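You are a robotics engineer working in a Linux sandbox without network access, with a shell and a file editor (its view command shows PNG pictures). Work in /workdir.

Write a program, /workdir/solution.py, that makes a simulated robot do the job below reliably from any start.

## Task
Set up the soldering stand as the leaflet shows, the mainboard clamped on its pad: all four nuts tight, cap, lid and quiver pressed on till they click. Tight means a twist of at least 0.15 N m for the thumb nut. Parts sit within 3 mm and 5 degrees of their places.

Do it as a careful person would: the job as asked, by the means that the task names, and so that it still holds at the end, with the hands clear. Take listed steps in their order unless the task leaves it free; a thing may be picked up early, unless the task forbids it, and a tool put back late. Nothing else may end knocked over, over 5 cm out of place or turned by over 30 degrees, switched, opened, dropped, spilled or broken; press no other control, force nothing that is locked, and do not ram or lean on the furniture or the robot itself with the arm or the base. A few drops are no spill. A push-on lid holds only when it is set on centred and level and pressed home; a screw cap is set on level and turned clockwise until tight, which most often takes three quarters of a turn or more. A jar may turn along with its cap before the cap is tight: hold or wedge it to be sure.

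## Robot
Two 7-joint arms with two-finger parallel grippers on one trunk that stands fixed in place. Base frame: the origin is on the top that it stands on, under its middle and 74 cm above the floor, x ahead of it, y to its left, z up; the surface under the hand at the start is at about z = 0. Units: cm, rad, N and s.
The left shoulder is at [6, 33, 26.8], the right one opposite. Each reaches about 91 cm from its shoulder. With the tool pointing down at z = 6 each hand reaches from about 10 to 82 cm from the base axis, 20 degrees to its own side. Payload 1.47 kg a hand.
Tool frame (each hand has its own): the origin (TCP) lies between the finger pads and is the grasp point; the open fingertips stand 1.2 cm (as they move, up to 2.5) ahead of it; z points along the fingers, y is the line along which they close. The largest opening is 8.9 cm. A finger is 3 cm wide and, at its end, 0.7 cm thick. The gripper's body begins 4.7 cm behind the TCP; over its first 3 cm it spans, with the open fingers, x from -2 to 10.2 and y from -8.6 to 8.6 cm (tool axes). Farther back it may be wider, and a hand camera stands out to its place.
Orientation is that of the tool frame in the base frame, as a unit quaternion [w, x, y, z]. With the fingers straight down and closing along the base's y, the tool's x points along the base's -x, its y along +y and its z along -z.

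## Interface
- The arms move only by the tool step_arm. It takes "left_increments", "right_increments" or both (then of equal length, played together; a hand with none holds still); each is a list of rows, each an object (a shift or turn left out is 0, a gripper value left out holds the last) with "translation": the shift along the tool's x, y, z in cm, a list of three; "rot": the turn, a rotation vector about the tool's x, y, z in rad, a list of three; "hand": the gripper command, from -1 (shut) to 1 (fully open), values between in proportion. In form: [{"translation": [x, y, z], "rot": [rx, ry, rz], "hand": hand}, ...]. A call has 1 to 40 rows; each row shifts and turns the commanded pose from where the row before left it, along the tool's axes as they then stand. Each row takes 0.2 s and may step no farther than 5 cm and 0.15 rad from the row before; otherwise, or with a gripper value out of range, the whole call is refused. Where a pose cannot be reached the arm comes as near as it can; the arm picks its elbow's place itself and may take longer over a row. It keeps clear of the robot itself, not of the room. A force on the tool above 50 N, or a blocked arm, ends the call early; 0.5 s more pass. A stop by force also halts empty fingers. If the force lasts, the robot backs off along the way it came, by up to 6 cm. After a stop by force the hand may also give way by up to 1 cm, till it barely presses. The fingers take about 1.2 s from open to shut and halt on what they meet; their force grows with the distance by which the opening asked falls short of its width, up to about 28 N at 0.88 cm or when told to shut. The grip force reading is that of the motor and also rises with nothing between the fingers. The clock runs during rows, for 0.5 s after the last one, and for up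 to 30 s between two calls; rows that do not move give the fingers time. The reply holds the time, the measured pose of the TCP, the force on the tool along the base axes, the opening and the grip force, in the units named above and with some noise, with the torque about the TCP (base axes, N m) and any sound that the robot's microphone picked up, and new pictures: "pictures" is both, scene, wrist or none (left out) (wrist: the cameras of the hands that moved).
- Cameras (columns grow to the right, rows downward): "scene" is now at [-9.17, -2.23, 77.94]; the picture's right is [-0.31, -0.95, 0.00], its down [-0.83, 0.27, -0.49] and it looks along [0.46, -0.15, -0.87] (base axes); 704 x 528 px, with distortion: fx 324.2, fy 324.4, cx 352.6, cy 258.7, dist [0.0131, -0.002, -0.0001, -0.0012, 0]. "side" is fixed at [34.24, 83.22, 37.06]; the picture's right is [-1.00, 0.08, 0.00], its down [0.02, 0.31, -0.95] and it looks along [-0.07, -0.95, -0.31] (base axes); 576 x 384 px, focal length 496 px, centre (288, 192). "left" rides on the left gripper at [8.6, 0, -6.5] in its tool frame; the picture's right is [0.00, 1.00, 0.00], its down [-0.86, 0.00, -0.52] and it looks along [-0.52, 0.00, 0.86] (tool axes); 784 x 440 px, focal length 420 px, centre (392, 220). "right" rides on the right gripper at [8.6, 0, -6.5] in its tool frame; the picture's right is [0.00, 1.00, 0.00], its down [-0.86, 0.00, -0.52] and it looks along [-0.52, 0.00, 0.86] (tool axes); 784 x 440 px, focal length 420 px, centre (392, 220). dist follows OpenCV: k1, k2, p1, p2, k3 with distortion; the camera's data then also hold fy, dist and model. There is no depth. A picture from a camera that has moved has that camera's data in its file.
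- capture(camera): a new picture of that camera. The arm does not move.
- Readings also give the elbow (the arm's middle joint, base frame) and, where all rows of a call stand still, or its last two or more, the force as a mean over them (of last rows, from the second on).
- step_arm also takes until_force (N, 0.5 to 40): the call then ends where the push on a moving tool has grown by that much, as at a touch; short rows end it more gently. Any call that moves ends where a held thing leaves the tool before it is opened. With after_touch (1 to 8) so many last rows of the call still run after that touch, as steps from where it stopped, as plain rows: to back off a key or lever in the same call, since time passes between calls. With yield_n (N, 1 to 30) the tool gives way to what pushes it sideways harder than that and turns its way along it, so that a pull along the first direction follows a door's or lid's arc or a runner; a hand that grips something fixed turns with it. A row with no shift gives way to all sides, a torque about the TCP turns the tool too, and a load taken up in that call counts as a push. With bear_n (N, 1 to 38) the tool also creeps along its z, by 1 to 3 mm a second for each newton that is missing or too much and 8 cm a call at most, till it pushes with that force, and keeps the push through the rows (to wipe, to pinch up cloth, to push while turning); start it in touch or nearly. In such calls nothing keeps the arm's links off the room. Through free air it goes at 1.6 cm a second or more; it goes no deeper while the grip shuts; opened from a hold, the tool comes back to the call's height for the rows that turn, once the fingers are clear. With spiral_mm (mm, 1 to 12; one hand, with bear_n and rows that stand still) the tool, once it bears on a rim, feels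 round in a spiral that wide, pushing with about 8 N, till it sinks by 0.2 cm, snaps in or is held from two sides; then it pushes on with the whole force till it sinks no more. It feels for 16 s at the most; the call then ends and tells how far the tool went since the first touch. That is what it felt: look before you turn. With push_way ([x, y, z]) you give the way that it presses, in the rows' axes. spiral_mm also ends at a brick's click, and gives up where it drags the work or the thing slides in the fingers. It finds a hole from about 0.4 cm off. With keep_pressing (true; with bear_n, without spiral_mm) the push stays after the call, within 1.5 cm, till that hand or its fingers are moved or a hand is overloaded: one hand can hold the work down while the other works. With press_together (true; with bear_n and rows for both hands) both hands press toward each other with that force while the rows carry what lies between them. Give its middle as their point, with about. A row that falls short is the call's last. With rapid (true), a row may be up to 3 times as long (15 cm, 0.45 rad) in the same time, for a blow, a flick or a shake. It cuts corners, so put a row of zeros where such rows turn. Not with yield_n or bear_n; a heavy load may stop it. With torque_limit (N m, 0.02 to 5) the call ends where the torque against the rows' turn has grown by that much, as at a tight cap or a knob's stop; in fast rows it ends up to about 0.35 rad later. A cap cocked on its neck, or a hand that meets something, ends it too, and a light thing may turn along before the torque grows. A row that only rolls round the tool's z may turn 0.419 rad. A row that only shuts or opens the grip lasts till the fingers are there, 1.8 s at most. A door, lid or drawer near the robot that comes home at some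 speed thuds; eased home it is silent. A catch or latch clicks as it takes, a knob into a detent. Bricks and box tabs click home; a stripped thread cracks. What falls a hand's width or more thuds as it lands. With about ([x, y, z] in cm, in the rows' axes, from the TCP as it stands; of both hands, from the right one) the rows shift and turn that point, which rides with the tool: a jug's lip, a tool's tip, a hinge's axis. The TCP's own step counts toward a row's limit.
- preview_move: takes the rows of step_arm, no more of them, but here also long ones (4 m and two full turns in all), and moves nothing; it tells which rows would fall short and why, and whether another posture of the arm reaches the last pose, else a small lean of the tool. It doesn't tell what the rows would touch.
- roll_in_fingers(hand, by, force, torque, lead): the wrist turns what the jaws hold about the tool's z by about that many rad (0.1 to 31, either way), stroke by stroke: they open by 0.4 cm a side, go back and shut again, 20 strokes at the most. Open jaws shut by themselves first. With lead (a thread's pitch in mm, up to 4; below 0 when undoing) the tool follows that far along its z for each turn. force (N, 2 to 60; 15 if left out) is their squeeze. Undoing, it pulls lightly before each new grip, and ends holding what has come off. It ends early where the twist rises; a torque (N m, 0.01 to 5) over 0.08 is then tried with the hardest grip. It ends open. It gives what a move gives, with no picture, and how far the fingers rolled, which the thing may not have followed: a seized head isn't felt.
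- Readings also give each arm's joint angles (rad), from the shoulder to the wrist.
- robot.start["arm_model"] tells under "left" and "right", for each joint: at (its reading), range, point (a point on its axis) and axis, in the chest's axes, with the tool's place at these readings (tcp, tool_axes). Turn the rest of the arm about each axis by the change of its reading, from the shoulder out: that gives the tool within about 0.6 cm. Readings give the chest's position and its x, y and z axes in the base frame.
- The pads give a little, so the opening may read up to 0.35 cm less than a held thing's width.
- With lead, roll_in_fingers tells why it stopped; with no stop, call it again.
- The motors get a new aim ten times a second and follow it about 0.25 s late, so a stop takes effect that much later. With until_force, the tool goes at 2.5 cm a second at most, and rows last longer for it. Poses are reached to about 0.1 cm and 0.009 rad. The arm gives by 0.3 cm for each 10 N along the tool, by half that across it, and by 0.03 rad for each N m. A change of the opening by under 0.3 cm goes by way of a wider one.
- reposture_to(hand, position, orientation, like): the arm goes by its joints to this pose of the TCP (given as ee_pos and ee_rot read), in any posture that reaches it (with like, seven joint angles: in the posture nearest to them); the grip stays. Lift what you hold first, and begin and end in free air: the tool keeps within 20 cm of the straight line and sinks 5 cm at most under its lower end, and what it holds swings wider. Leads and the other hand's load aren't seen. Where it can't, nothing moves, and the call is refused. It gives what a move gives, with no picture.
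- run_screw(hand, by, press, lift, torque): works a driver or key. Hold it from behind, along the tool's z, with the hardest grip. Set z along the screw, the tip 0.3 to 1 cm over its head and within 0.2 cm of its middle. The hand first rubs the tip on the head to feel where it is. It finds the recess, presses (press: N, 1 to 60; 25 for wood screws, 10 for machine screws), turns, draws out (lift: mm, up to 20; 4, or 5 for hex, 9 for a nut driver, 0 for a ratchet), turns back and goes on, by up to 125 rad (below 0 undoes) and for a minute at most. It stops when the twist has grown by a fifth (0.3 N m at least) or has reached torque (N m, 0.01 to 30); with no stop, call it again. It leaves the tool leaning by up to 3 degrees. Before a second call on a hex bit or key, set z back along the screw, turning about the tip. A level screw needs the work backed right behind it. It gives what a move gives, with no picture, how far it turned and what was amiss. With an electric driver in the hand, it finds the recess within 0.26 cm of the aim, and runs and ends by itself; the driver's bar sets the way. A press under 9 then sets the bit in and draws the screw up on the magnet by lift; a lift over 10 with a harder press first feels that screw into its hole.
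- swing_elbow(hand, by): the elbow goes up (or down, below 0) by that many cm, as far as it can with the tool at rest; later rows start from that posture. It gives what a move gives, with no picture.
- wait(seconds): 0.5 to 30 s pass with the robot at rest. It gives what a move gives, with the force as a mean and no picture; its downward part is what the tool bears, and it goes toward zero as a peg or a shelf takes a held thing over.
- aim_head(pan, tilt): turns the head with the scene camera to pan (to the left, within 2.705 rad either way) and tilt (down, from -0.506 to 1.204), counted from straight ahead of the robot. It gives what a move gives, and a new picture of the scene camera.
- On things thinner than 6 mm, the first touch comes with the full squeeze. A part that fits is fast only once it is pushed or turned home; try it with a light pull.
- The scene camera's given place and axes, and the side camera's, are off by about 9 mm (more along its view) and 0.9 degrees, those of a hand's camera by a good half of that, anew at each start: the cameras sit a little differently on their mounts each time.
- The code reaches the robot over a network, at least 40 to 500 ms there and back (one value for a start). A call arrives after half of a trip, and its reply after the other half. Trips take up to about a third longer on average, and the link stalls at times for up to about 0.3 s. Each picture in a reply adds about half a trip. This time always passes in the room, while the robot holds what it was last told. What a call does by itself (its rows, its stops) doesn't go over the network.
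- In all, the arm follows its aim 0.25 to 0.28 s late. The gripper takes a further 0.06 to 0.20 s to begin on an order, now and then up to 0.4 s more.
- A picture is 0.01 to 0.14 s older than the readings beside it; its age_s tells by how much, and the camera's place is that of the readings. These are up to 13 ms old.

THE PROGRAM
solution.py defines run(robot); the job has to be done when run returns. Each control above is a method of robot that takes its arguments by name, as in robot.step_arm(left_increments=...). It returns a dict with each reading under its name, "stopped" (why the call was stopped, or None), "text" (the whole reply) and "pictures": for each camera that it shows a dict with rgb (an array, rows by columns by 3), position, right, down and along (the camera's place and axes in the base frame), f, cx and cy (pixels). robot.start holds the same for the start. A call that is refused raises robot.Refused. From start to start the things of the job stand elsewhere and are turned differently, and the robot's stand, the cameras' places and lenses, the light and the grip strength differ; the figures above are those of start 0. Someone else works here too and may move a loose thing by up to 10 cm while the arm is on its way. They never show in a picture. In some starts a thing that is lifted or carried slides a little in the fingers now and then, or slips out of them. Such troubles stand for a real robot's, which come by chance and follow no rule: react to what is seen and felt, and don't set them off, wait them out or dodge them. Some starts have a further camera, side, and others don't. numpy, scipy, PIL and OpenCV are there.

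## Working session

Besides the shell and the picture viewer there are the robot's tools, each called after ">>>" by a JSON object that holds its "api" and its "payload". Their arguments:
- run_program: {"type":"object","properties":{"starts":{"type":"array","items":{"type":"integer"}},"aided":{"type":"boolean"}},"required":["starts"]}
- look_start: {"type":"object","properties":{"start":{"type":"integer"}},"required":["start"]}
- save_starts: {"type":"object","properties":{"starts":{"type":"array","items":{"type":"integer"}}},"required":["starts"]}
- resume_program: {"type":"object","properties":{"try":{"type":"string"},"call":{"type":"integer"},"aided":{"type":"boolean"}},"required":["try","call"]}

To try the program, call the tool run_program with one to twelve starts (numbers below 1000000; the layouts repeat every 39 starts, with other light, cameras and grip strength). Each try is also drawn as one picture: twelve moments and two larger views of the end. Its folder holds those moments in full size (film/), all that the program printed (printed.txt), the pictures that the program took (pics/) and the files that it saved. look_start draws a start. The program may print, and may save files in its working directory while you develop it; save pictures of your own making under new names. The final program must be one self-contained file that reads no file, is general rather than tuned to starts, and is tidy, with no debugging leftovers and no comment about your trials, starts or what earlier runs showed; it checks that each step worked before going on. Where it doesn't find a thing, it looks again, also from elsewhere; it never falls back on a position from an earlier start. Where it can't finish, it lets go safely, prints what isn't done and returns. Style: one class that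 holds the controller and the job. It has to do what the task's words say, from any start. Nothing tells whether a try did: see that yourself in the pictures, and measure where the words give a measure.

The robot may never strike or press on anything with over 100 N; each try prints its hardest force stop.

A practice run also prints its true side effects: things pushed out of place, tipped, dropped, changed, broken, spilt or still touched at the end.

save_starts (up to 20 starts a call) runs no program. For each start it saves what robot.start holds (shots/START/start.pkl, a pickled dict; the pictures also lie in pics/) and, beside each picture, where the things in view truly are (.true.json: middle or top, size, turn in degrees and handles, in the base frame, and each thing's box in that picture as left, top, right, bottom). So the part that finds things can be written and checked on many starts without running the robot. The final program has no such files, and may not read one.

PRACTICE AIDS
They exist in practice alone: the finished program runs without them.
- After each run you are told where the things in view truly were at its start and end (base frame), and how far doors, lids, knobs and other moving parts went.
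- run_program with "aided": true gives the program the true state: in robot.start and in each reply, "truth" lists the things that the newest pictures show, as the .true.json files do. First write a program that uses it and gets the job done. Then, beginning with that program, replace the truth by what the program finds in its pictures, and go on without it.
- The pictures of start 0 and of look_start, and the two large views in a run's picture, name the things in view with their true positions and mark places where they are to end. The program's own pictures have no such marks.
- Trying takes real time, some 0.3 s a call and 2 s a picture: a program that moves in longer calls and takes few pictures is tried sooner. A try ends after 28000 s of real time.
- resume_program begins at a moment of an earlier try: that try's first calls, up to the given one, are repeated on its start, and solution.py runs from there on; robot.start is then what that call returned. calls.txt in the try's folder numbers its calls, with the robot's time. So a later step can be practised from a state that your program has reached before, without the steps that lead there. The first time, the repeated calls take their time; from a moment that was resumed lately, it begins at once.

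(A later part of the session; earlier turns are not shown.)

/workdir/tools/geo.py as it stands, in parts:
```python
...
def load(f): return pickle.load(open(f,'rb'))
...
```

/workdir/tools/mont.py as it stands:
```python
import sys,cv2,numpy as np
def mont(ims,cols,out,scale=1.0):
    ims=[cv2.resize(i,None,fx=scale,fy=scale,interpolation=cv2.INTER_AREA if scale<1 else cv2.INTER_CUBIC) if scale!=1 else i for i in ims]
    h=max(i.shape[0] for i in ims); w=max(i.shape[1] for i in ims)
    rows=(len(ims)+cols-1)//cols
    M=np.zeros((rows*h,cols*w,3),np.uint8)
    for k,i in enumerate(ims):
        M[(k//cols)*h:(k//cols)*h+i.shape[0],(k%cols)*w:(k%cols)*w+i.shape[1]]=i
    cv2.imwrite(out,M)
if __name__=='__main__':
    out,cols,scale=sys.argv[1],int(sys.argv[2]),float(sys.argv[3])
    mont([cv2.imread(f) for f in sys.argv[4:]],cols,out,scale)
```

```bash
cd /workdir; ls
```

```text
ex1.py
ex2.py
lib0.py
pics
runs
shots
solution.py
src
start0
tools
view
```

```bash
cd /workdir; cat src/00_head.py src/20_motion.py ex2.py
```

```text
"""Set up the soldering stand as its leaflet shows.

The head camera measures the room; the hand cameras find the parts by colour
and fit solid models to their edges.  Lengths are cm, angles rad, forces N, and
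poses are 4 x 4 matrices in the robot's base frame unless said otherwise.
"""
from collections import namedtuple
from types import SimpleNamespace

import cv2
import numpy as np
from scipy import ndimage
from scipy.spatial.transform import Rotation

ARMS = ("left", "right")
UP = np.array([0.0, 0.0, 1.0])


def frame(position=(0, 0, 0), turn=(0, 0, 0)):
    """Pose from a position and a rotation vector."""
    pose = np.eye(4)
    pose[:3, :3] = cv2.Rodrigues(np.array(turn, float))[0]
    pose[:3, 3] = position
    return pose


def inverse(pose):
    out = np.eye(4)
    out[:3, :3] = pose[:3, :3].T
    out[:3, 3] = -pose[:3, :3].T @ pose[:3, 3]
    return out


def carry(pose, points):
    return np.asarray(points, float) @ pose[:3, :3].T + pose[:3, 3]


def shifted(pose, shift):
    return frame(shift) @ pose


def turn_of(pose):
    return Rotation.from_matrix(pose[:3, :3]).as_rotvec()


def unit(vector):
    return vector / (np.linalg.norm(vector, axis=-1, keepdims=True) + 1e-12)


def wrap(angle):
    return (angle + np.pi) % (2 * np.pi) - np.pi


def tilt_of(pose):
    return np.arccos(np.clip(pose[2, 2], -1, 1))


def yaw_of(pose):
    return np.arctan2(pose[1, 0] - pose[0, 1], pose[0, 0] + pose[1, 1])


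def hand_down(position, yaw, lean=0.0):
    """Tool pose with the fingers down; a positive lean lifts the camera's side."""
    return frame(position, (0, 0, yaw)) @ frame(turn=(0, np.pi + lean, 0))


def fingertip(width):
    """How far the fingertips stand ahead of the TCP at this opening."""
    return np.sqrt(5.5 ** 2 - (width / 2 - 0.8) ** 2) - 2.98


# ---------------------------------------------------------------- the robot

OPEN = 8.88
CAMERA_LEAN = np.arctan2(0.5167, 0.8562)
CAMERA_MOUNT = (frame((8.62, 0, -6.55), (0, -CAMERA_LEAN, 0))
                @ frame(turn=(0, 0, np.pi / 2)))
TRAVEL_HEIGHT = 14.0
REST = (0.0, -0.5, 0.0, 1.65, 0.0, 2.0)
# The third joint's angle and whether the wrist is flipped, in order of preference.
POSTURES = [(swivel, False) for swivel in (0.0, 0.5, -0.5, 1.0, -1.0)] + [
    (swivel, True) for swivel in (0.4, -0.4, 0.8, -0.8, 1.3, -1.3)]

# Balls (x, y, z, radius) that cover the links.  Those of the arm are given by
# link for the upright arm, from the shoulder; those of the hand in tool axes.
LINK_BALLS = {
    2: [(0, 0, 12, 7.5), (0, 0, 21, 7.0)],
    3: [(5.25, 0, 29.3, 9.5)],
    4: [(-1, 0, 37, 7.5), (-2.5, 0, 46, 5.5), (-2.5, 0, 55, 6.0)],
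    5: [(-2.5, 0, 63.6, 7.5)],
    6: [(-10.1, 0, 64, 5.5), (-10.1, 0, 71, 4.5)],
}
HAND_BALLS = np.array([
    (0, 0, -13, 4.3), (0, 0, -8.5, 3.8), (0, 6.3, -6, 2.4), (0, -6.3, -6, 2.4),
    (0, 3.5, -7.5, 2.5), (0, -3.5, -7.5, 2.5), (8.6, 0, -7, 2.5), (5.5, 0, -10, 2.5),
    (0, 4.5, -2.5, 1.8), (0, -4.5, -2.5, 1.8)], float)
# Upright capsules (from, to, radius): the two arm bases and the head's column.
COLUMNS = [((6, 33, 0), (6, 33, 27), 7.0), ((6, -33, 0), (6, -33, 27), 7.0),
           ((0, 0, 0), (0, 0, 10), 3.5), ((0, 0, 10), (-14, 0, 75), 3.5)]
# An easel leans back by this much for each cm of its height.
EASEL_SLOPE, EASEL_HEIGHT = 0.46, 32.0

class SolderingStand:
    """The controller of both arms and the job they do."""

    def __init__(self, robot):
        self.robot = robot
        self.now = robot.start
        self.chains = {arm: self.read_chain(arm) for arm in ARMS}
        self.room = None
        self.offset = {arm: np.zeros(3) for arm in ARMS}
        self.mount = {arm: np.eye(4) for arm in ARMS}
        self.setup()

    # ------------------------------------------------------------ kinematics

    def read_chain(self, arm):
        """Joint axes, tool pose and covering balls of the upright arm."""
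        model = self.robot.start["arm_model"][arm]
        moved = frame(self.robot.start["chest position"])
        points, axes = [], []
        for point, axis, angle in zip(model["point"], model["axis"], model["at"]):
            axis = unit(np.array(axis, float))
            points.append(carry(moved, point))
            axes.append(moved[:3, :3] @ axis)
            moved = moved @ frame(point, -angle * axis) @ frame(-np.array(point))
        tool = frame(model["tcp"], Rotation.from_matrix(np.transpose(model["tool_axes"])).as_rotvec())
        tool = moved @ tool
        balls = {link: np.array(rows, float) + [*points[0], 0] for link, rows in LINK_BALLS.items()}
        balls[7] = np.c_[carry(tool, HAND_BALLS[:, :3]), HAND_BALLS[:, 3]]
        return SimpleNamespace(points=np.array(points), axes=np.array(axes), tool=tool,
                               balls=balls, limits=np.array(model["range"]))

    def links(self, arm, joints):
        """How each link has moved from the upright arm."""
        chain = self.chains[arm]
        moved = [np.eye(4)]
        for point, axis, angle in zip(chain.points, chain.axes, joints):
            step = frame(turn=angle * axis)
            step[:3, 3] = point - step[:3, :3] @ point
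            moved.append(moved[-1] @ step)
        return np.array(moved)

    def tool_at(self, arm, joints):
        return self.links(arm, joints)[7] @ self.chains[arm].tool

    def balls(self, arm, joints):
        moved = self.links(arm, joints)
        return np.vstack([np.c_[carry(moved[link], rows[:, :3]), rows[:, 3]]
                          for link, rows in self.chains[arm].balls.items()])

    def seed(self, arm, pose, swivel, flipped):
        """Rough elbow-up joints for a pose; a flipped wrist gets nearer to the shoulder."""
        chain = self.chains[arm]
        wrist = carry(pose, (0, 0, -24.7)) - chain.points[0]
        stretch = np.clip((np.hypot(*wrist[:2]) + 15 * flipped) / 60, 0.2, 1.1)
        joints = np.array([np.arctan2(wrist[1], wrist[0]) * chain.axes[0, 2] - swivel, 1.7 * stretch - 1.1,
                           swivel, 3.3 - 1.9 * stretch, np.pi * flipped, 0.9 - 1.6 * flipped, 0])
        joints[6] = (yaw_of(inverse(self.tool_at(arm, joints)) @ pose)
                     * np.sign(chain.axes[6] @ chain.tool[:3, 2]))
        return joints

    def solve(self, arm, pose, seed):
        """Joints near the seed, and with its third joint, that give a tool pose; or None."""
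        chain = self.chains[arm]
        joints = np.array(seed, float)
        free = [0, 1, 3, 4, 5, 6]
        for _ in range(30):
            moved = self.links(arm, joints)
            tool = moved[7] @ chain.tool
            error = np.r_[pose[:3, 3] - tool[:3, 3], 30 * turn_of(pose @ inverse(tool))]
            if np.abs(error).max() < 0.01:
                joints[[0, 4, 6]] = wrap(joints[[0, 4, 6]])
                inside = (joints > chain.limits[:, 0] + 0.04) & (joints < chain.limits[:, 1] - 0.04)
                return joints if inside.all() and joints[3] < 3.08 else None
            axes = np.einsum("nij,nj->ni", moved[:7, :3, :3], chain.axes)
            points = np.einsum("nij,nj->ni", moved[:7, :3, :3], chain.points) + moved[:7, :3, 3]
            rates = np.c_[np.cross(axes, tool[:3, 3] - points), 30 * axes][free].T
            step = np.linalg.solve(rates.T @ rates + 0.5 * np.eye(6), rates.T @ error)
            joints[free] += step / max(1.0, np.abs(step).max() / 0.5)
        return None

    # -------------------------------------------------------------- clearance

    def room_gap(self, points):
        """Distance of points from the walls and the easels."""
        x, y, z = np.moveaxis(points, -1, 0)
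        gap = np.minimum(self.room.back - x, y - self.room.right)
        for front, low, high in self.room.easels:
            ahead = (front + EASEL_SLOPE * z - x) / np.hypot(1, EASEL_SLOPE)
            outside = np.stack([ahead, np.maximum(low - y, y - high), z - EASEL_HEIGHT])
            gap = np.minimum(gap, np.linalg.norm(np.maximum(outside, 0), axis=0)
                             + np.minimum(outside.max(0), 0))
        return gap

    @staticmethod
    def column_gap(points, columns=COLUMNS):
        gaps = []
        for start, end, radius in columns:
            start, along = np.array(start, float), np.subtract(end, start)
            share = np.clip((points - start) @ along / (along @ along), 0, 1)
            gaps.append(np.linalg.norm(points - start - share[..., None] * along, axis=-1) - radius)
        return np.min(gaps, axis=0)

    def clearance(self, arm, joints):
        """Least distance of the arm from the room, the columns and the other arm."""
        balls = self.balls(arm, joints)
        points, radii = balls[:, :3], balls[:, 3]
        other = self.other(arm)
        theirs = self.balls(other, self.joints(other))
        gaps = [np.linalg.norm(points[:, None] - theirs[:, :3], axis=2) - theirs[:, 3] - radii[:, None],
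                self.column_gap(points[2:]) - radii[2:], points[:, 2] - radii + 1.0]
        if self.room:
            gaps.append(self.room_gap(points) - radii)
        return min(gap.min() for gap in gaps)

    def posture(self, arm, poses):
        """Joints for each of some poses near each other, in the clearest posture; and its clearance."""
        best, gap = None, 0.0
        reach = np.linalg.norm(poses[0][:2, 3] - self.chains[arm].points[0, :2])
        for swivel, flipped in POSTURES[:1 if reach > 76 else 5 if reach > 32 else None]:
            way = [self.seed(arm, poses[0], swivel, flipped)]
            for pose in poses:
                way.append(self.solve(arm, pose, way[-1]))
                if way[-1] is None or (len(way) > 2 and np.abs(way[-1] - way[-2]).max() > 2.2):
                    break
            else:
                least = min(self.clearance(arm, joints) for joints in way[1:])
                if least > gap + (0 if best is None else 0.7):
                    best, gap = way[1:], least
                if gap > 1.5:
                    break
        return best, gap

    def way_is_free(self, arm, start, end, floor, need):
        """Whether the joints may go straight from start to end, the tool above floor."""
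        shares = np.linspace(0, 1, 4 + int(10 * np.abs(end - start).max()))[1:]
        for share in np.r_[shares[::3], shares[1::3], shares[2::3]]:
            joints = start + share * (end - start)
            lowest = min(self.tool_at(arm, joints)[2, 3], self.balls(arm, joints)[:, 2].min())
            if lowest < floor or self.clearance(arm, joints) < need:
                return False
        return True

    def route(self, arm, start, end):
        """Postures to pass on a free way from start to end, or None."""
        floor = min(TRAVEL_HEIGHT - 2.0, *(self.tool_at(arm, q)[2, 3] - 1.0 for q in (start, end)))
        need = min(1.0, *(self.clearance(arm, q) - 0.3 for q in (start, end)))
        if self.way_is_free(arm, start, end, floor, need):
            return [end]
        limits = self.chains[arm].limits + [0.08, -0.08]
        dice = np.random.default_rng(0)
        trees = [[[start]], [[end]]]
        for attempt in range(600):
            grown, facing = trees[attempt % 2], trees[1 - attempt % 2]
            aim = start + dice.random() * (end - start)
            aim = np.clip(aim + dice.normal(size=7) * (0.15 + attempt / 500), *limits.T)
            branch = min(grown, key=lambda way: np.abs(way[-1] - aim).sum())
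            if not self.way_is_free(arm, branch[-1], aim, floor, need):
                continue
            grown.append(branch + [aim])
            for twig in (facing[0], min(facing, key=lambda way: np.abs(way[-1] - aim).sum())):
                if self.way_is_free(arm, aim, twig[-1], floor, need):
                    way = grown[-1] + twig[::-1]
                    return self.shortened(arm, way[::-1] if attempt % 2 else way, floor, need)
        return None

    def shortened(self, arm, way, floor, need):
        kept, at = [], 0
        while at < len(way) - 1:
            at = next(k for k in range(len(way) - 1, at, -1)
                      if k == at + 1 or self.way_is_free(arm, way[at], way[k], floor, need))
            kept.append(way[at])
        return kept

    # ----------------------------------------------------------------- moving

    @staticmethod
    def other(arm):
        return ARMS[1 - ARMS.index(arm)]

    def joints(self, arm):
        return np.array(self.now[arm + "_joint angles"], float)

    def width(self, arm):
        return self.now[arm + "_width"]

    def pose(self, arm):
        """The tool's pose, in the frame in which its camera is placed."""
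        w, x, y, z = self.now[arm + "_ee_rot"]
        return frame(self.now[arm + "_ee_pos"] + self.offset[arm],
                     Rotation.from_quat([x, y, z, w]).as_rotvec())

    def order(self, control, **arguments):
        self.now = getattr(self.robot, control)(**arguments)
        return self.now

    def rows(self, start, end, stride=3.0):
        """Rows that lead the tool straight from one pose to another."""
        change = inverse(start) @ end
        turn = turn_of(change)
        count = int(max(np.linalg.norm(change[:3, 3]) / stride, np.linalg.norm(turn) / 0.12)) + 1
        return [{"translation": (change[:3, 3] @ frame(turn=turn * i / count)[:3, :3] / count).tolist(),
                 "rot": (turn / count).tolist()} for i in range(count)]

    def play(self, arm, rows, **options):
        for first in range(0, len(rows), 40):
            self.order("step_arm", **{arm + "_increments": rows[first:first + 40]}, **options)
            if self.now["stopped"]:
                break
        return self.now

    def move(self, arm, pose, stride=3.0, **options):
        """A short straight move."""
        return self.play(arm, self.rows(self.pose(arm), pose, stride), **options)

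    def rise(self, arm, height=TRAVEL_HEIGHT):
        pose = self.pose(arm)
        if pose[2, 3] < height - 1.0:
            self.move(arm, shifted(pose, (0, 0, height - pose[2, 3])))

    def swing(self, arm, joints):
        """Go straight by the joints to a posture, in legs that are nearly straight for the tool."""
        start = self.joints(arm)
        ends = [self.tool_at(arm, q)[:3, 3] for q in (start, (start + joints) / 2, joints)]
        if np.linalg.norm(ends[1] - (ends[0] + ends[2]) / 2) > 12 or ends[1][2] < min(ends[0][2], ends[2][2]) - 3:
            return self.swing(arm, (start + joints) / 2) and self.swing(arm, joints)
        pose = self.tool_at(arm, joints)
        x, y, z, w = Rotation.from_matrix(pose[:3, :3]).as_quat().tolist()
        try:
            self.order("reposture_to", hand=arm, position=pose[:3, 3].tolist(),
                       orientation=[w, x, y, z], like=joints.tolist())
        except self.robot.Refused as refusal:
            self.note("refused", str(refusal)[:200])
            return False
        return not self.now["stopped"] and np.abs(self.joints(arm) - joints).max() < 0.5

    @staticmethod
    def overhead(pose):
        return shifted(pose, (0, 0, max(0.0, TRAVEL_HEIGHT - pose[2, 3])))

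    def travel(self, arm, *poses):
        """Bring the tool to the first pose, in a posture that suits all; tells whether it got there."""
        self.park(self.other(arm))
        high = self.overhead(poses[0])
        postures, _ = self.posture(arm, [high, *poses])
        if postures is None:
            return False
        self.rise(arm)
        way = self.route(arm, self.joints(arm), postures[0])
        if way is None or not all(self.swing(arm, joints) for joints in way):
            return False
        if high[2, 3] > poses[0][2, 3] + 0.05:
            self.move(arm, poses[0])
        return not self.now["stopped"] and np.linalg.norm(self.pose(arm)[:3, 3] - poses[0][:3, 3]) < 1.0

    def park(self, arm):
        """Raise the arm over its own base, where it is in nobody's way."""
        rest = np.r_[REST, np.clip(self.joints(arm)[6], -2.9, 2.9)]
        if np.abs(self.joints(arm) - rest).max() < 0.15:
            return True
        self.rise(arm)
        way = self.route(arm, self.joints(arm), rest)
        if way and all(self.swing(arm, joints) for joints in way):
            return True
        self.rise(arm, 40.0)
        return self.swing(arm, rest)

    def grip(self, arm, width, **options):
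        """Bring the fingers to an opening, or shut them on what is between them."""
        return self.play(arm, [{"hand": float(np.clip(2 * width / OPEN - 1, -1, 1))}], **options)

    # ---------------------------------------------------------------- the room

    def measure_room(self):
        """Find the two walls and the easels from where the green mat ends."""
        xs, ys = np.arange(-8, 100, 0.5), np.arange(-110, 110, 0.5)
        grid = np.stack([*np.meshgrid(xs, ys, indexing="ij"), np.zeros((len(xs), len(ys)))], -1)
        mat = np.zeros(grid.shape[:2], bool)
        for pan in (0.45, -0.45):
            picture = self.order("aim_head", pan=pan, tilt=1.0)["pictures"]["scene"]
            mat |= self.mat_in(picture, grid)
        self.room = self.room_from(mat, xs, ys)

    @staticmethod
    def mat_in(picture, grid):
        axes = np.array([picture["right"], picture["down"], picture["along"]])
        local = (grid.reshape(-1, 3) - picture["position"]) @ axes.T
        lens = np.array([[picture["f"], 0, picture["cx"]],
                         [0, picture.get("fy", picture["f"]), picture["cy"]], [0, 0, 1.0]])
        local[:, 2] = np.maximum(local[:, 2], 0.3 * np.linalg.norm(local, axis=1))
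        pixels = cv2.projectPoints(local, np.zeros(3), np.zeros(3), lens,
                                   np.array(picture.get("dist", np.zeros(5)), float))[0]
        pixels = pixels.reshape(*grid.shape[:2], 2).astype(np.float32)
        image = cv2.remap(cv2.GaussianBlur(picture["rgb"].astype(np.float32), (0, 0), 0.9),
                          pixels[..., 0], pixels[..., 1], cv2.INTER_LINEAR)
        logs = np.log(image + 2)
        tint = logs[..., [0, 2]] - logs[..., 1:2]
        near = (grid[..., 0] < 50) & (np.abs(grid[..., 1]) < 50) & (image[..., 1] > 10)
        green = near & (tint.sum(-1) < np.percentile(tint[near].sum(-1), 40))
        mat = np.linalg.norm(tint - np.median(tint[green], axis=0), axis=-1) < 0.11
        mat &= np.abs(logs[..., 1] - np.median(logs[green, 1])) < 0.55
        return ndimage.binary_opening(mat, np.ones((4, 4)))

    @staticmethod
    def room_from(mat, xs, ys):
        labels, _ = ndimage.label(mat)
        sizes = np.bincount(labels.ravel())
        mat &= sizes[labels] > 400
        back = xs[np.flatnonzero(mat.sum(1) > 20).max()]
        right = ys[np.flatnonzero(mat.sum(0) > 30).min()]
        row = np.searchsorted(xs, back - 14)
        covered, _ = ndimage.label(~mat[row - 2:row + 3].any(0) & (ys > right))
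        easels = []
        for (span,) in ndimage.find_objects(covered):
            if span.stop - span.start < 40:
                continue
            fronts = [xs[np.flatnonzero(column).max()] for column in mat[:row, span].T if column.any()]
            if not fronts:
                continue
            front = np.percentile(fronts, 60)
            edge = np.searchsorted(xs, front + 2.0)
            sides = np.flatnonzero(~mat[edge:edge + 3, span].any(0)) + span.start
            easels.append((front, ys[sides.min()], ys[sides.max()]))
        return SimpleNamespace(back=back, right=right, easels=easels)

    def setup(self): pass
    def note(self,*a): print(round(self.now['t'],1),*a)

def run(robot):
    import pickle
    s=SolderingStand(robot)
    for a in ARMS: print(a,s.park(a),s.joints(a))
    s.measure_room(); print(s.room)
    out={'room':s.room.__dict__,'views':[]}
    for k in range(5):
        y=s.room.right+14+22*k
        arm='right' if y<0 else 'left'
        cam=hand_down((s.room.back-40,y,46),np.pi/2,CAMERA_LEAN)
        pose=shifted(cam,cam[:3,3]-(cam@CAMERA_MOUNT)[:3,3])
        ok=s.travel(arm,pose)
        r=s.play(arm,[{}],pictures='wrist')
        print(arm,ok,s.joints(arm),s.pose(arm)[:3,3]-pose[:3,3],r['t'],list(r['pictures']))
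        p=r['pictures'].get(arm) or robot.capture(camera=arm)['pictures'][arm]
        out['views'].append(dict(arm=arm,pic=p,now={k:v for k,v in r.items() if k!='pictures'}))
    pickle.dump(out,open('survey.pkl','wb'))
    if EXTRA:
        s.travel('left',hand_down((35,45,40),-np.pi*.7,np.radians(-50)));robot.capture(camera='left')
        s.travel('left',hand_down((30,10,20),0.3))
        for d in (2,.3,.1,.05,.03,.02,.02,-.02,-.02,-.05,-.1):
            p0=s.pose('left');r=s.play('left',[{'translation':[d,d,d]}]);p1=s.pose('left')
            r=s.play('left',[{}]);p2=s.pose('left')
            print(d,(inverse(p0)@p1)[:3,3].round(2),(inverse(p0)@p2)[:3,3].round(2),turn_of(inverse(p0)@p2).round(3))
    print(' '*3000)
```

```bash
cd /workdir; cat tools/t_ik.py; cat tools/fit0.py; cat tools/geo.py; ls tools; python3 -c "
import pickle
s=pickle.load(open('shots/0/start.pkl','rb'))
print(s['arm_model']['right']['range']); print(s['arm_model']['left']['range'])"
```

```text
import sys,time; sys.path.insert(0,'tools'); sys.path.insert(0,'.')
from geo import load
from solution import *
np.set_printoptions(suppress=True,linewidth=160,precision=2)
R=SimpleNamespace(start=load('shots/10/start.pkl'));s=SolderingStand(R)
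s.now['left_joint angles']=np.r_[REST,0]
a='right'
for r in (12,14,17,20,23,26,72,74):
    t=time.time();o,g=s.posture(a,[hand_down((6+r*.8,(33-.6*r)*(1 if a=='left' else -1),z),np.pi+.6) for z in (14,3)]);print(r,*(o or []),round(g,1),round(time.time()-t,3))
    if o: t=time.time();w=s.route(a,s.joints(a),o[0]);print('   ',w and len(w),round(time.time()-t,2))
import numpy as np, cv2
from scipy.spatial.transform import Rotation as Rot
from scipy.optimize import least_squares
def T(rv=(0,0,0),p=(0,0,0)):
    M=np.eye(4);M[:3,:3]=Rot.from_rotvec(rv).as_matrix();M[:3,3]=p;return M
def ap(M,P): return P@M[:3,:3].T+M[:3,3]
def tube(x,y,z0,z1,r,ri=0,M=None,n=40,skip='',pol=0): return dict(pol=pol,k='t',M=(np.eye(4) if M is None else M)@T(p=(x,y,0)),z0=z0,z1=z1,o=np.array([r,r]),i=np.array([ri,ri]),n=n,skip=skip)
def box(x,y,z0,z1,hx,hy,w=0,M=None,n=12,skip='',pol=0): return dict(pol=pol,k='b',M=(np.eye(4) if M is None else M)@T(p=(x,y,0)),z0=z0,z1=z1,o=np.array([hx,hy]),i=np.array([hx-w,hy-w]) if w else np.zeros(2),n=n,skip=skip)
def edges(S,eye,inw=False):
    P=[];D=[];L=[];W=[]
    for si,s in enumerate(S):
        e=ap(np.linalg.inv(s['M']),eye);p=[];d=[];wv=[];n=s['n']
        def add(a,b,l):
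            if l in s['skip']: return
            if inw:
                u=a*[1,1,0.]
                if s['k']=='b' and l!='S': u=u*(1-np.abs(np.array(b)))
                wv.append(u/np.linalg.norm(u,axis=1)[:,None]*s['pol']*(-1 if l.isupper() else 1))
            p.append(a);d.append(np.broadcast_to(b,a.shape));L.extend([f'{si}{l}']*len(a))
        for hs,nm in ((s['o'],'TBS'),(s['i'],'tbs')):
            if hs[0]<=0: continue
            if s['k']=='t':
                a=(np.arange(n)+.5)*2*np.pi/n;c,sn=np.cos(a),np.sin(a)
                for z,l in((s['z1'],nm[0]),(s['z0'],nm[1])): add(np.c_[hs[0]*c,hs[0]*sn,np.full(n,z)],np.c_[-sn,c,0*c],l)
                if nm[2]=='S':
                    b=np.arctan2(e[1],e[0]);w=np.arccos(min(1,hs[0]/np.hypot(*e[:2])));t=np.linspace(.15,.85,8)
                    for g in(b-w,b+w): add(np.c_[np.full(8,hs[0]*np.cos(g)),np.full(8,hs[0]*np.sin(g)),s['z0']+t*(s['z1']-s['z0'])],[0,0,1.],'S')
            else:
                t=np.linspace(-.8,.8,n);o=np.ones(n)
                for z,l in((s['z1'],nm[0]),(s['z0'],nm[1])):
                    for g in(-1,1):
                        add(np.c_[t*hs[0],g*hs[1]*o,z*o],[1.,0,0],l);add(np.c_[g*hs[0]*o,t*hs[1],z*o],[0,1.,0],l)
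                if s['z1']-s['z0']>.8 and nm[2]=='S':
                    t=np.linspace(.2,.8,4);o=np.ones(4)
                    for g in(-1,1):
                        for h in(-1,1): add(np.c_[g*hs[0]*o,h*hs[1]*o,s['z0']+t*(s['z1']-s['z0'])],[0,0,1.],'S')
        if p: P.append(ap(s['M'],np.vstack(p)));D.append(np.vstack(d)@s['M'][:3,:3].T)
        if p and inw: W.append(np.vstack(wv)@s['M'][:3,:3].T)
    if inw: return np.vstack(W)
    return np.vstack(P),np.vstack(D),np.array(L)
def span(k,h,o,d):
    if k=='b':
        with np.errstate(all='ignore'): a=(-h-o[:,:2])/d[:,:2];b=(h-o[:,:2])/d[:,:2]
        return np.minimum(a,b).max(1),np.maximum(a,b).min(1)
    A=(d[:,:2]**2).sum(1)+1e-12;B=(o[:,:2]*d[:,:2]).sum(1);C=(o[:,:2]**2).sum(1)-h[0]**2
    q=B*B-A*C;r=np.sqrt(np.maximum(q,0));return np.where(q>0,(-B-r)/A,1e9),np.where(q>0,(-B+r)/A,-1e9)
def visible(S,P,eye):
    v=np.ones(len(P),bool)
    for s in S:
        I=np.linalg.inv(s['M']);o=ap(I,P);d=ap(I,eye)-o;d/=np.linalg.norm(d,axis=1)[:,None];d[d==0]=1e-9
        a=(s['z0']+.01-o[:,2])/d[:,2];b=(s['z1']-.01-o[:,2])/d[:,2]
        t0,t1=span(s['k'],s['o']-.01,o,d);t0=np.maximum(np.maximum(t0,np.minimum(a,b)),0);t1=np.minimum(t1,np.maximum(a,b))
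        ln=t1-t0
        if s['i'][0]>0:
            h0,h1=span(s['k'],s['i']+.01,o,d);ln=ln-np.maximum(0,np.minimum(h1,t1)-np.maximum(h0,t0))
        v&=ln<=1e-6
    return v
class View:
    def __init__(s,d):
        s.d=d;s.C0=np.eye(4);R=np.c_[d['right'],d['down'],d['along']];s.C0[:3,:3]=Rot.from_matrix(R).as_matrix();s.C0[:3,3]=d['position']
        g=d['rgb'].astype(np.float32);s.g=cv2.GaussianBlur(g,(0,0),.7)
def project(C,P,k=(0,0,0,0)):
    q=(P-C[:3,3])@C[:3,:3];x=q[:,:2]/q[:,2:]
    x=x*(1+k[1]*(x**2).sum(1))[:,None]
    return x*420.2*(1+k[0])+[392+k[2],220+k[3]]
def search(v,uv,n,rng,pol):
    t=np.arange(-rng-1,rng+1.01,.25)
    m=(uv[:,None]+t[None,:,None]*n[:,None]).astype(np.float32);tt=np.c_[-n[:,1],n[:,0]].astype(np.float32)
    pr=sum(cv2.remap(v.g,m[...,0]+j*tt[:,:1],m[...,1]+j*tt[:,1:],cv2.INTER_LINEAR) for j in(-1.5,0,1.5))/3
    g=np.linalg.norm(pr[:,4:]-pr[:,:-4],axis=2);t=t[2:-2];g=g*((pr[:,4:]-pr[:,:-4]).sum(2)*pol[:,None]>=0)
    pk=np.zeros_like(g);pk[:,1:-1]=(g[:,1:-1]>=g[:,2:])&(g[:,1:-1]>g[:,:-2])
    sc=pk*g*np.exp(-.5*(t/(rng*.7))**2);j=sc.argmax(1);r=np.arange(len(j))
    w=np.clip(j[:,None]+np.arange(-3,4),0,len(t)-1);gg=np.maximum(g[r[:,None],w]-.75*g[r,j][:,None],0)
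    return (gg*t[w]).sum(1)/(gg.sum(1)+1e-9),np.where(sc[r,j]>0,g[r,j],0)
def fingers(uv):
    u,v=uv.T;return (v>285)&((np.abs(u-392)>140)&(np.abs(u-392)<225+(v-285)*.6))|(u<3)|(u>780)|(v<3)|(v>436)
def solve(views,model,par,free,rngs=(8,5,3,2,2),stat=False,ming=4):
    """model(par)->(solids,pose); par has cam (6) and k(4)"""
    keys=[(k,i) for k in free for i in (range(len(par[k])) if np.ndim(par[k]) else [None])]
    def put(x):
        q={k:(np.array(v,float) if np.ndim(v) else v) for k,v in par.items()}
        for (k,i),a in zip(keys,x):
            if i is None:q[k]=a
            else:q[k][i]=a
        return q
    x=np.array([par[k] if i is None else par[k][i] for k,i in keys],float)
    def cam(v,q,vi):
        c=q[v.cam];C=v.C0@T(c[:3],c[3:])
        if f'v{vi}' in q: C=T(p=q[f'v{vi}'])@C
        return C
    for rng in rngs:
        q=put(x);S,M=model(q);obs=[]
        for vi,v in enumerate(views):
            C=cam(v,q,vi);eye=ap(np.linalg.inv(M),C[:3,3]);P,D,L=edges(S,eye)
            uv=project(C,ap(M,P),q['k']);t=project(C,ap(M,P+.01*D),q['k'])-uv;t/=np.linalg.norm(t,axis=1)[:,None];n=np.c_[-t[:,1],t[:,0]]
            pol=np.sign(((project(C,ap(M,P+.01*edges(S,eye,True)),q['k'])-uv)*n).sum(1));off,g=search(v,uv,n,rng,pol);ok=visible(S,P,eye)&~fingers(uv)&(g>ming)
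            obs.append((eye,ok,(uv+off[:,None]*n)[ok],n[ok],np.minimum(g[ok]/15,1),L[ok]))
        def res(x,raw=False):
            q=put(x);S,M=model(q);o=[]
            for vi,(v,(eye,ok,m,n,w,L)) in enumerate(zip(views,obs)):
                r=((project(cam(v,q,vi),ap(M,edges(S,eye)[0][ok]),q['k'])-m)*n).sum(1);o.append(r if raw else r*w)
            return o if raw else np.concatenate(o+[(x-x0)*.5])
        x0=x.copy()
        r=res(x);J=np.array([(res(x+1e-4*e)-r)/1e-4 for e in np.eye(len(x))]).T;dx=np.zeros(len(x))
        for _ in range(8):
            w=1/(1+((r+J@dx)/max(.4,rng/5))**2);dx=-np.linalg.solve(J.T@(J*w[:,None])+np.eye(len(x))*10,J.T@(w*r))
        x=x+dx
    r=res(x,True);print('med',[round(float(np.median(np.abs(a))),2) for a in r])
    if stat:
        L=np.concatenate([o[5] for o in obs]);r=np.concatenate(r);w=np.concatenate([o[4] for o in obs])
        print(' '.join(f'{l}:{np.median(r[L==l]):.1f}/{np.median(np.abs(r[L==l])):.1f}/{w[L==l].mean():.1f}' for l in sorted(set(L))))
    return put(x)
def draw(v,model,q,g=1.4,s=2,r=None,size=400,c=(0,0,0)):
    S,M=model(q);cc=q[v.cam];C=v.C0@T(cc[:3],cc[3:]);eye=ap(np.linalg.inv(M),C[:3,3]);P,D,L=edges(S,eye)
    uv=project(C,ap(M,P[visible(S,P,eye)]),q['k']);im=cv2.convertScaleAbs(v.d['rgb'][...,::-1],alpha=g)
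    if r:
        c=ap(M,np.array([c],float));u=project(C,c,q['k'])[0];s=size/(2*r*420/np.linalg.norm(c-C[:3,3]));A=np.array([[s,0,size/2-s*u[0]],[0,s,size/2-s*u[1]]]);sz=(size,size)
    else: A=np.array([[s,0,0],[0,s,0.]]);sz=(784*s,440*s)
    im=cv2.warpAffine(im,A,sz,flags=cv2.INTER_CUBIC)
    for p in uv@A[:,:2].T+A[:,2]: cv2.circle(im,(int(p[0]*8),int(p[1]*8)),8,(255,0,255),-1,cv2.LINE_AA,3)
    return im
import pickle,numpy as np,cv2,json,glob,sys
from scipy.spatial.transform import Rotation as Rot
sys.path.insert(0,'/workdir/tools')
from mont import mont
def ray(c,u,v):
    x=(u-c['cx'])/c['f'];y=(v-c['cy'])/c.get('fy',c['f'])
    return np.array(c['position']),np.array(c['along'])+x*np.array(c['right'])+y*np.array(c['down'])
def onz(c,u,v,z):
    o,r=ray(c,u,v); return o+r*(z-o[2])/r[2]
def tri(*L):
    A=np.zeros((3,3));B=np.zeros(3)
    for o,r in L:
        r=r/np.linalg.norm(r);M=np.eye(3)-np.outer(r,r);A+=M;B+=M@o
    return np.linalg.solve(A,B)
def proj(c,P):
    d=np.asarray(P,float)-c['position']; z=d@c['along']
    return np.stack([c['cx']+c['f']*(d@c['right'])/z,c['cy']+c.get('fy',c['f'])*(d@c['down'])/z],-1)
def load(f): return pickle.load(open(f,'rb'))
def bgr(d,g=1.0): return cv2.convertScaleAbs(cv2.cvtColor(d['rgb'],cv2.COLOR_RGB2BGR),alpha=g)
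def crop(d,P,r,size=300,g=1.0):
    uv=proj(d,P); z=(np.asarray(P)-d['position'])@d['along']; rp=r*d['f']/z
    s=size/(2*rp); M=np.array([[s,0,size/2-s*uv[0]],[0,s,size/2-s*uv[1]]])
    return cv2.warpAffine(bgr(d,g),M,(size,size),flags=cv2.INTER_CUBIC)
fit0.py
geo.py
lst.py
lst2.py
m2.py
m3.py
m_base.py
m_base2.py
m_parts.py
m_parts_lib.py
mont.py
qbase.pkl
qbase2.pkl
room0.py
t_ik.py
[[-3.05433, 3.05433], [-2.02458, 2.05949], [-3.05433, 3.05433], [-0.05236, 3.15905], [-3.05433, 3.05433], [-1.65806, 3.10669], [-3.05433, 3.05433]]
[[-3.05433, 3.05433], [-2.02458, 2.05949], [-3.05433, 3.05433], [-0.05236, 3.15905], [-3.05433, 3.05433], [-1.65806, 3.10669], [-3.05433, 3.05433]]
```

>>> {"api": "run_program", "payload": {"starts": [8]}}

```text
start 8: the program ran to its end; ended at 51 s after 40 calls; force stops 0; side effects: none; picture: runs/007_start8/film.png
truly, at the start (base frame, cm): soldering stand base middle [35.9, -25.6, 2.4], turned -86.0 degrees; small heat pad middle [36.6, 4.6, 1.0], turned -112.0 degrees; customer mainboard middle [27.6, -4.3, 1.5], turned -90.0 degrees; black spacer middle [40.7, -3.8, 1.0], turned -87.0 degrees; black spacer middle [12.5, 5.1, 0.5], turned -2.0 degrees; black spacer middle [46.3, -17.4, 0.5], turned 126.0 degrees; black spacer middle [42.6, 14.2, 0.5], turned -51.0 degrees; clamp bar middle [44.2, 0.5, 1.6], turned 0.0 degrees; clamp bar middle [48.8, 0.5, 1.6], turned 0.0 degrees; large solder reel middle [39.4, -50.0, 1.9], turned 90.0 degrees; sealed rosin tin middle [26.3, -70.2, 0.9], turned 96.0 degrees; brass wool pot middle [47.7, -69.6, 1.4], turned -42.0 degrees; tip wiper middle [22.1, -50.4, 1.2], turned 116.0 degrees; cordless iron middle [35.2, -62.0, 2.1], turned -89.0 degrees; thumb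 nut middle [20.6, 16.2, 0.7], turned -21.0 degrees; thumb nut middle [49.4, -10.5, 1.0], turned -172.0 degrees
truly, at the end (base frame, cm): soldering stand base middle [35.9, -25.6, 2.4], turned -86.0 degrees; small heat pad middle [36.6, 4.6, 1.0], turned -112.0 degrees; customer mainboard middle [27.6, -4.3, 1.5], turned -90.0 degrees; black spacer middle [40.7, -3.8, 1.0], turned -87.0 degrees; black spacer middle [12.5, 5.1, 0.5], turned -2.0 degrees; black spacer middle [46.3, -17.4, 0.5], turned 126.0 degrees; black spacer middle [42.6, 14.2, 0.5], turned -51.0 degrees; clamp bar middle [44.2, 0.5, 1.6], turned 0.0 degrees; clamp bar middle [48.8, 0.5, 1.6], turned 0.0 degrees; large solder reel middle [39.4, -50.0, 1.9], turned 90.0 degrees; sealed rosin tin middle [26.3, -70.2, 0.9], turned 96.0 degrees; brass wool pot middle [47.7, -69.6, 1.4], turned -42.0 degrees; tip wiper middle [22.1, -50.4, 1.2], turned 116.0 degrees; cordless iron middle [35.2, -62.0, 2.1], turned -89.0 degrees; thumb nut middle [20.6, 16.2, 0.7], turned -21.0 degrees; thumb nut middle [49.4, -10.5, 1.0], turned -172.0 degrees
```

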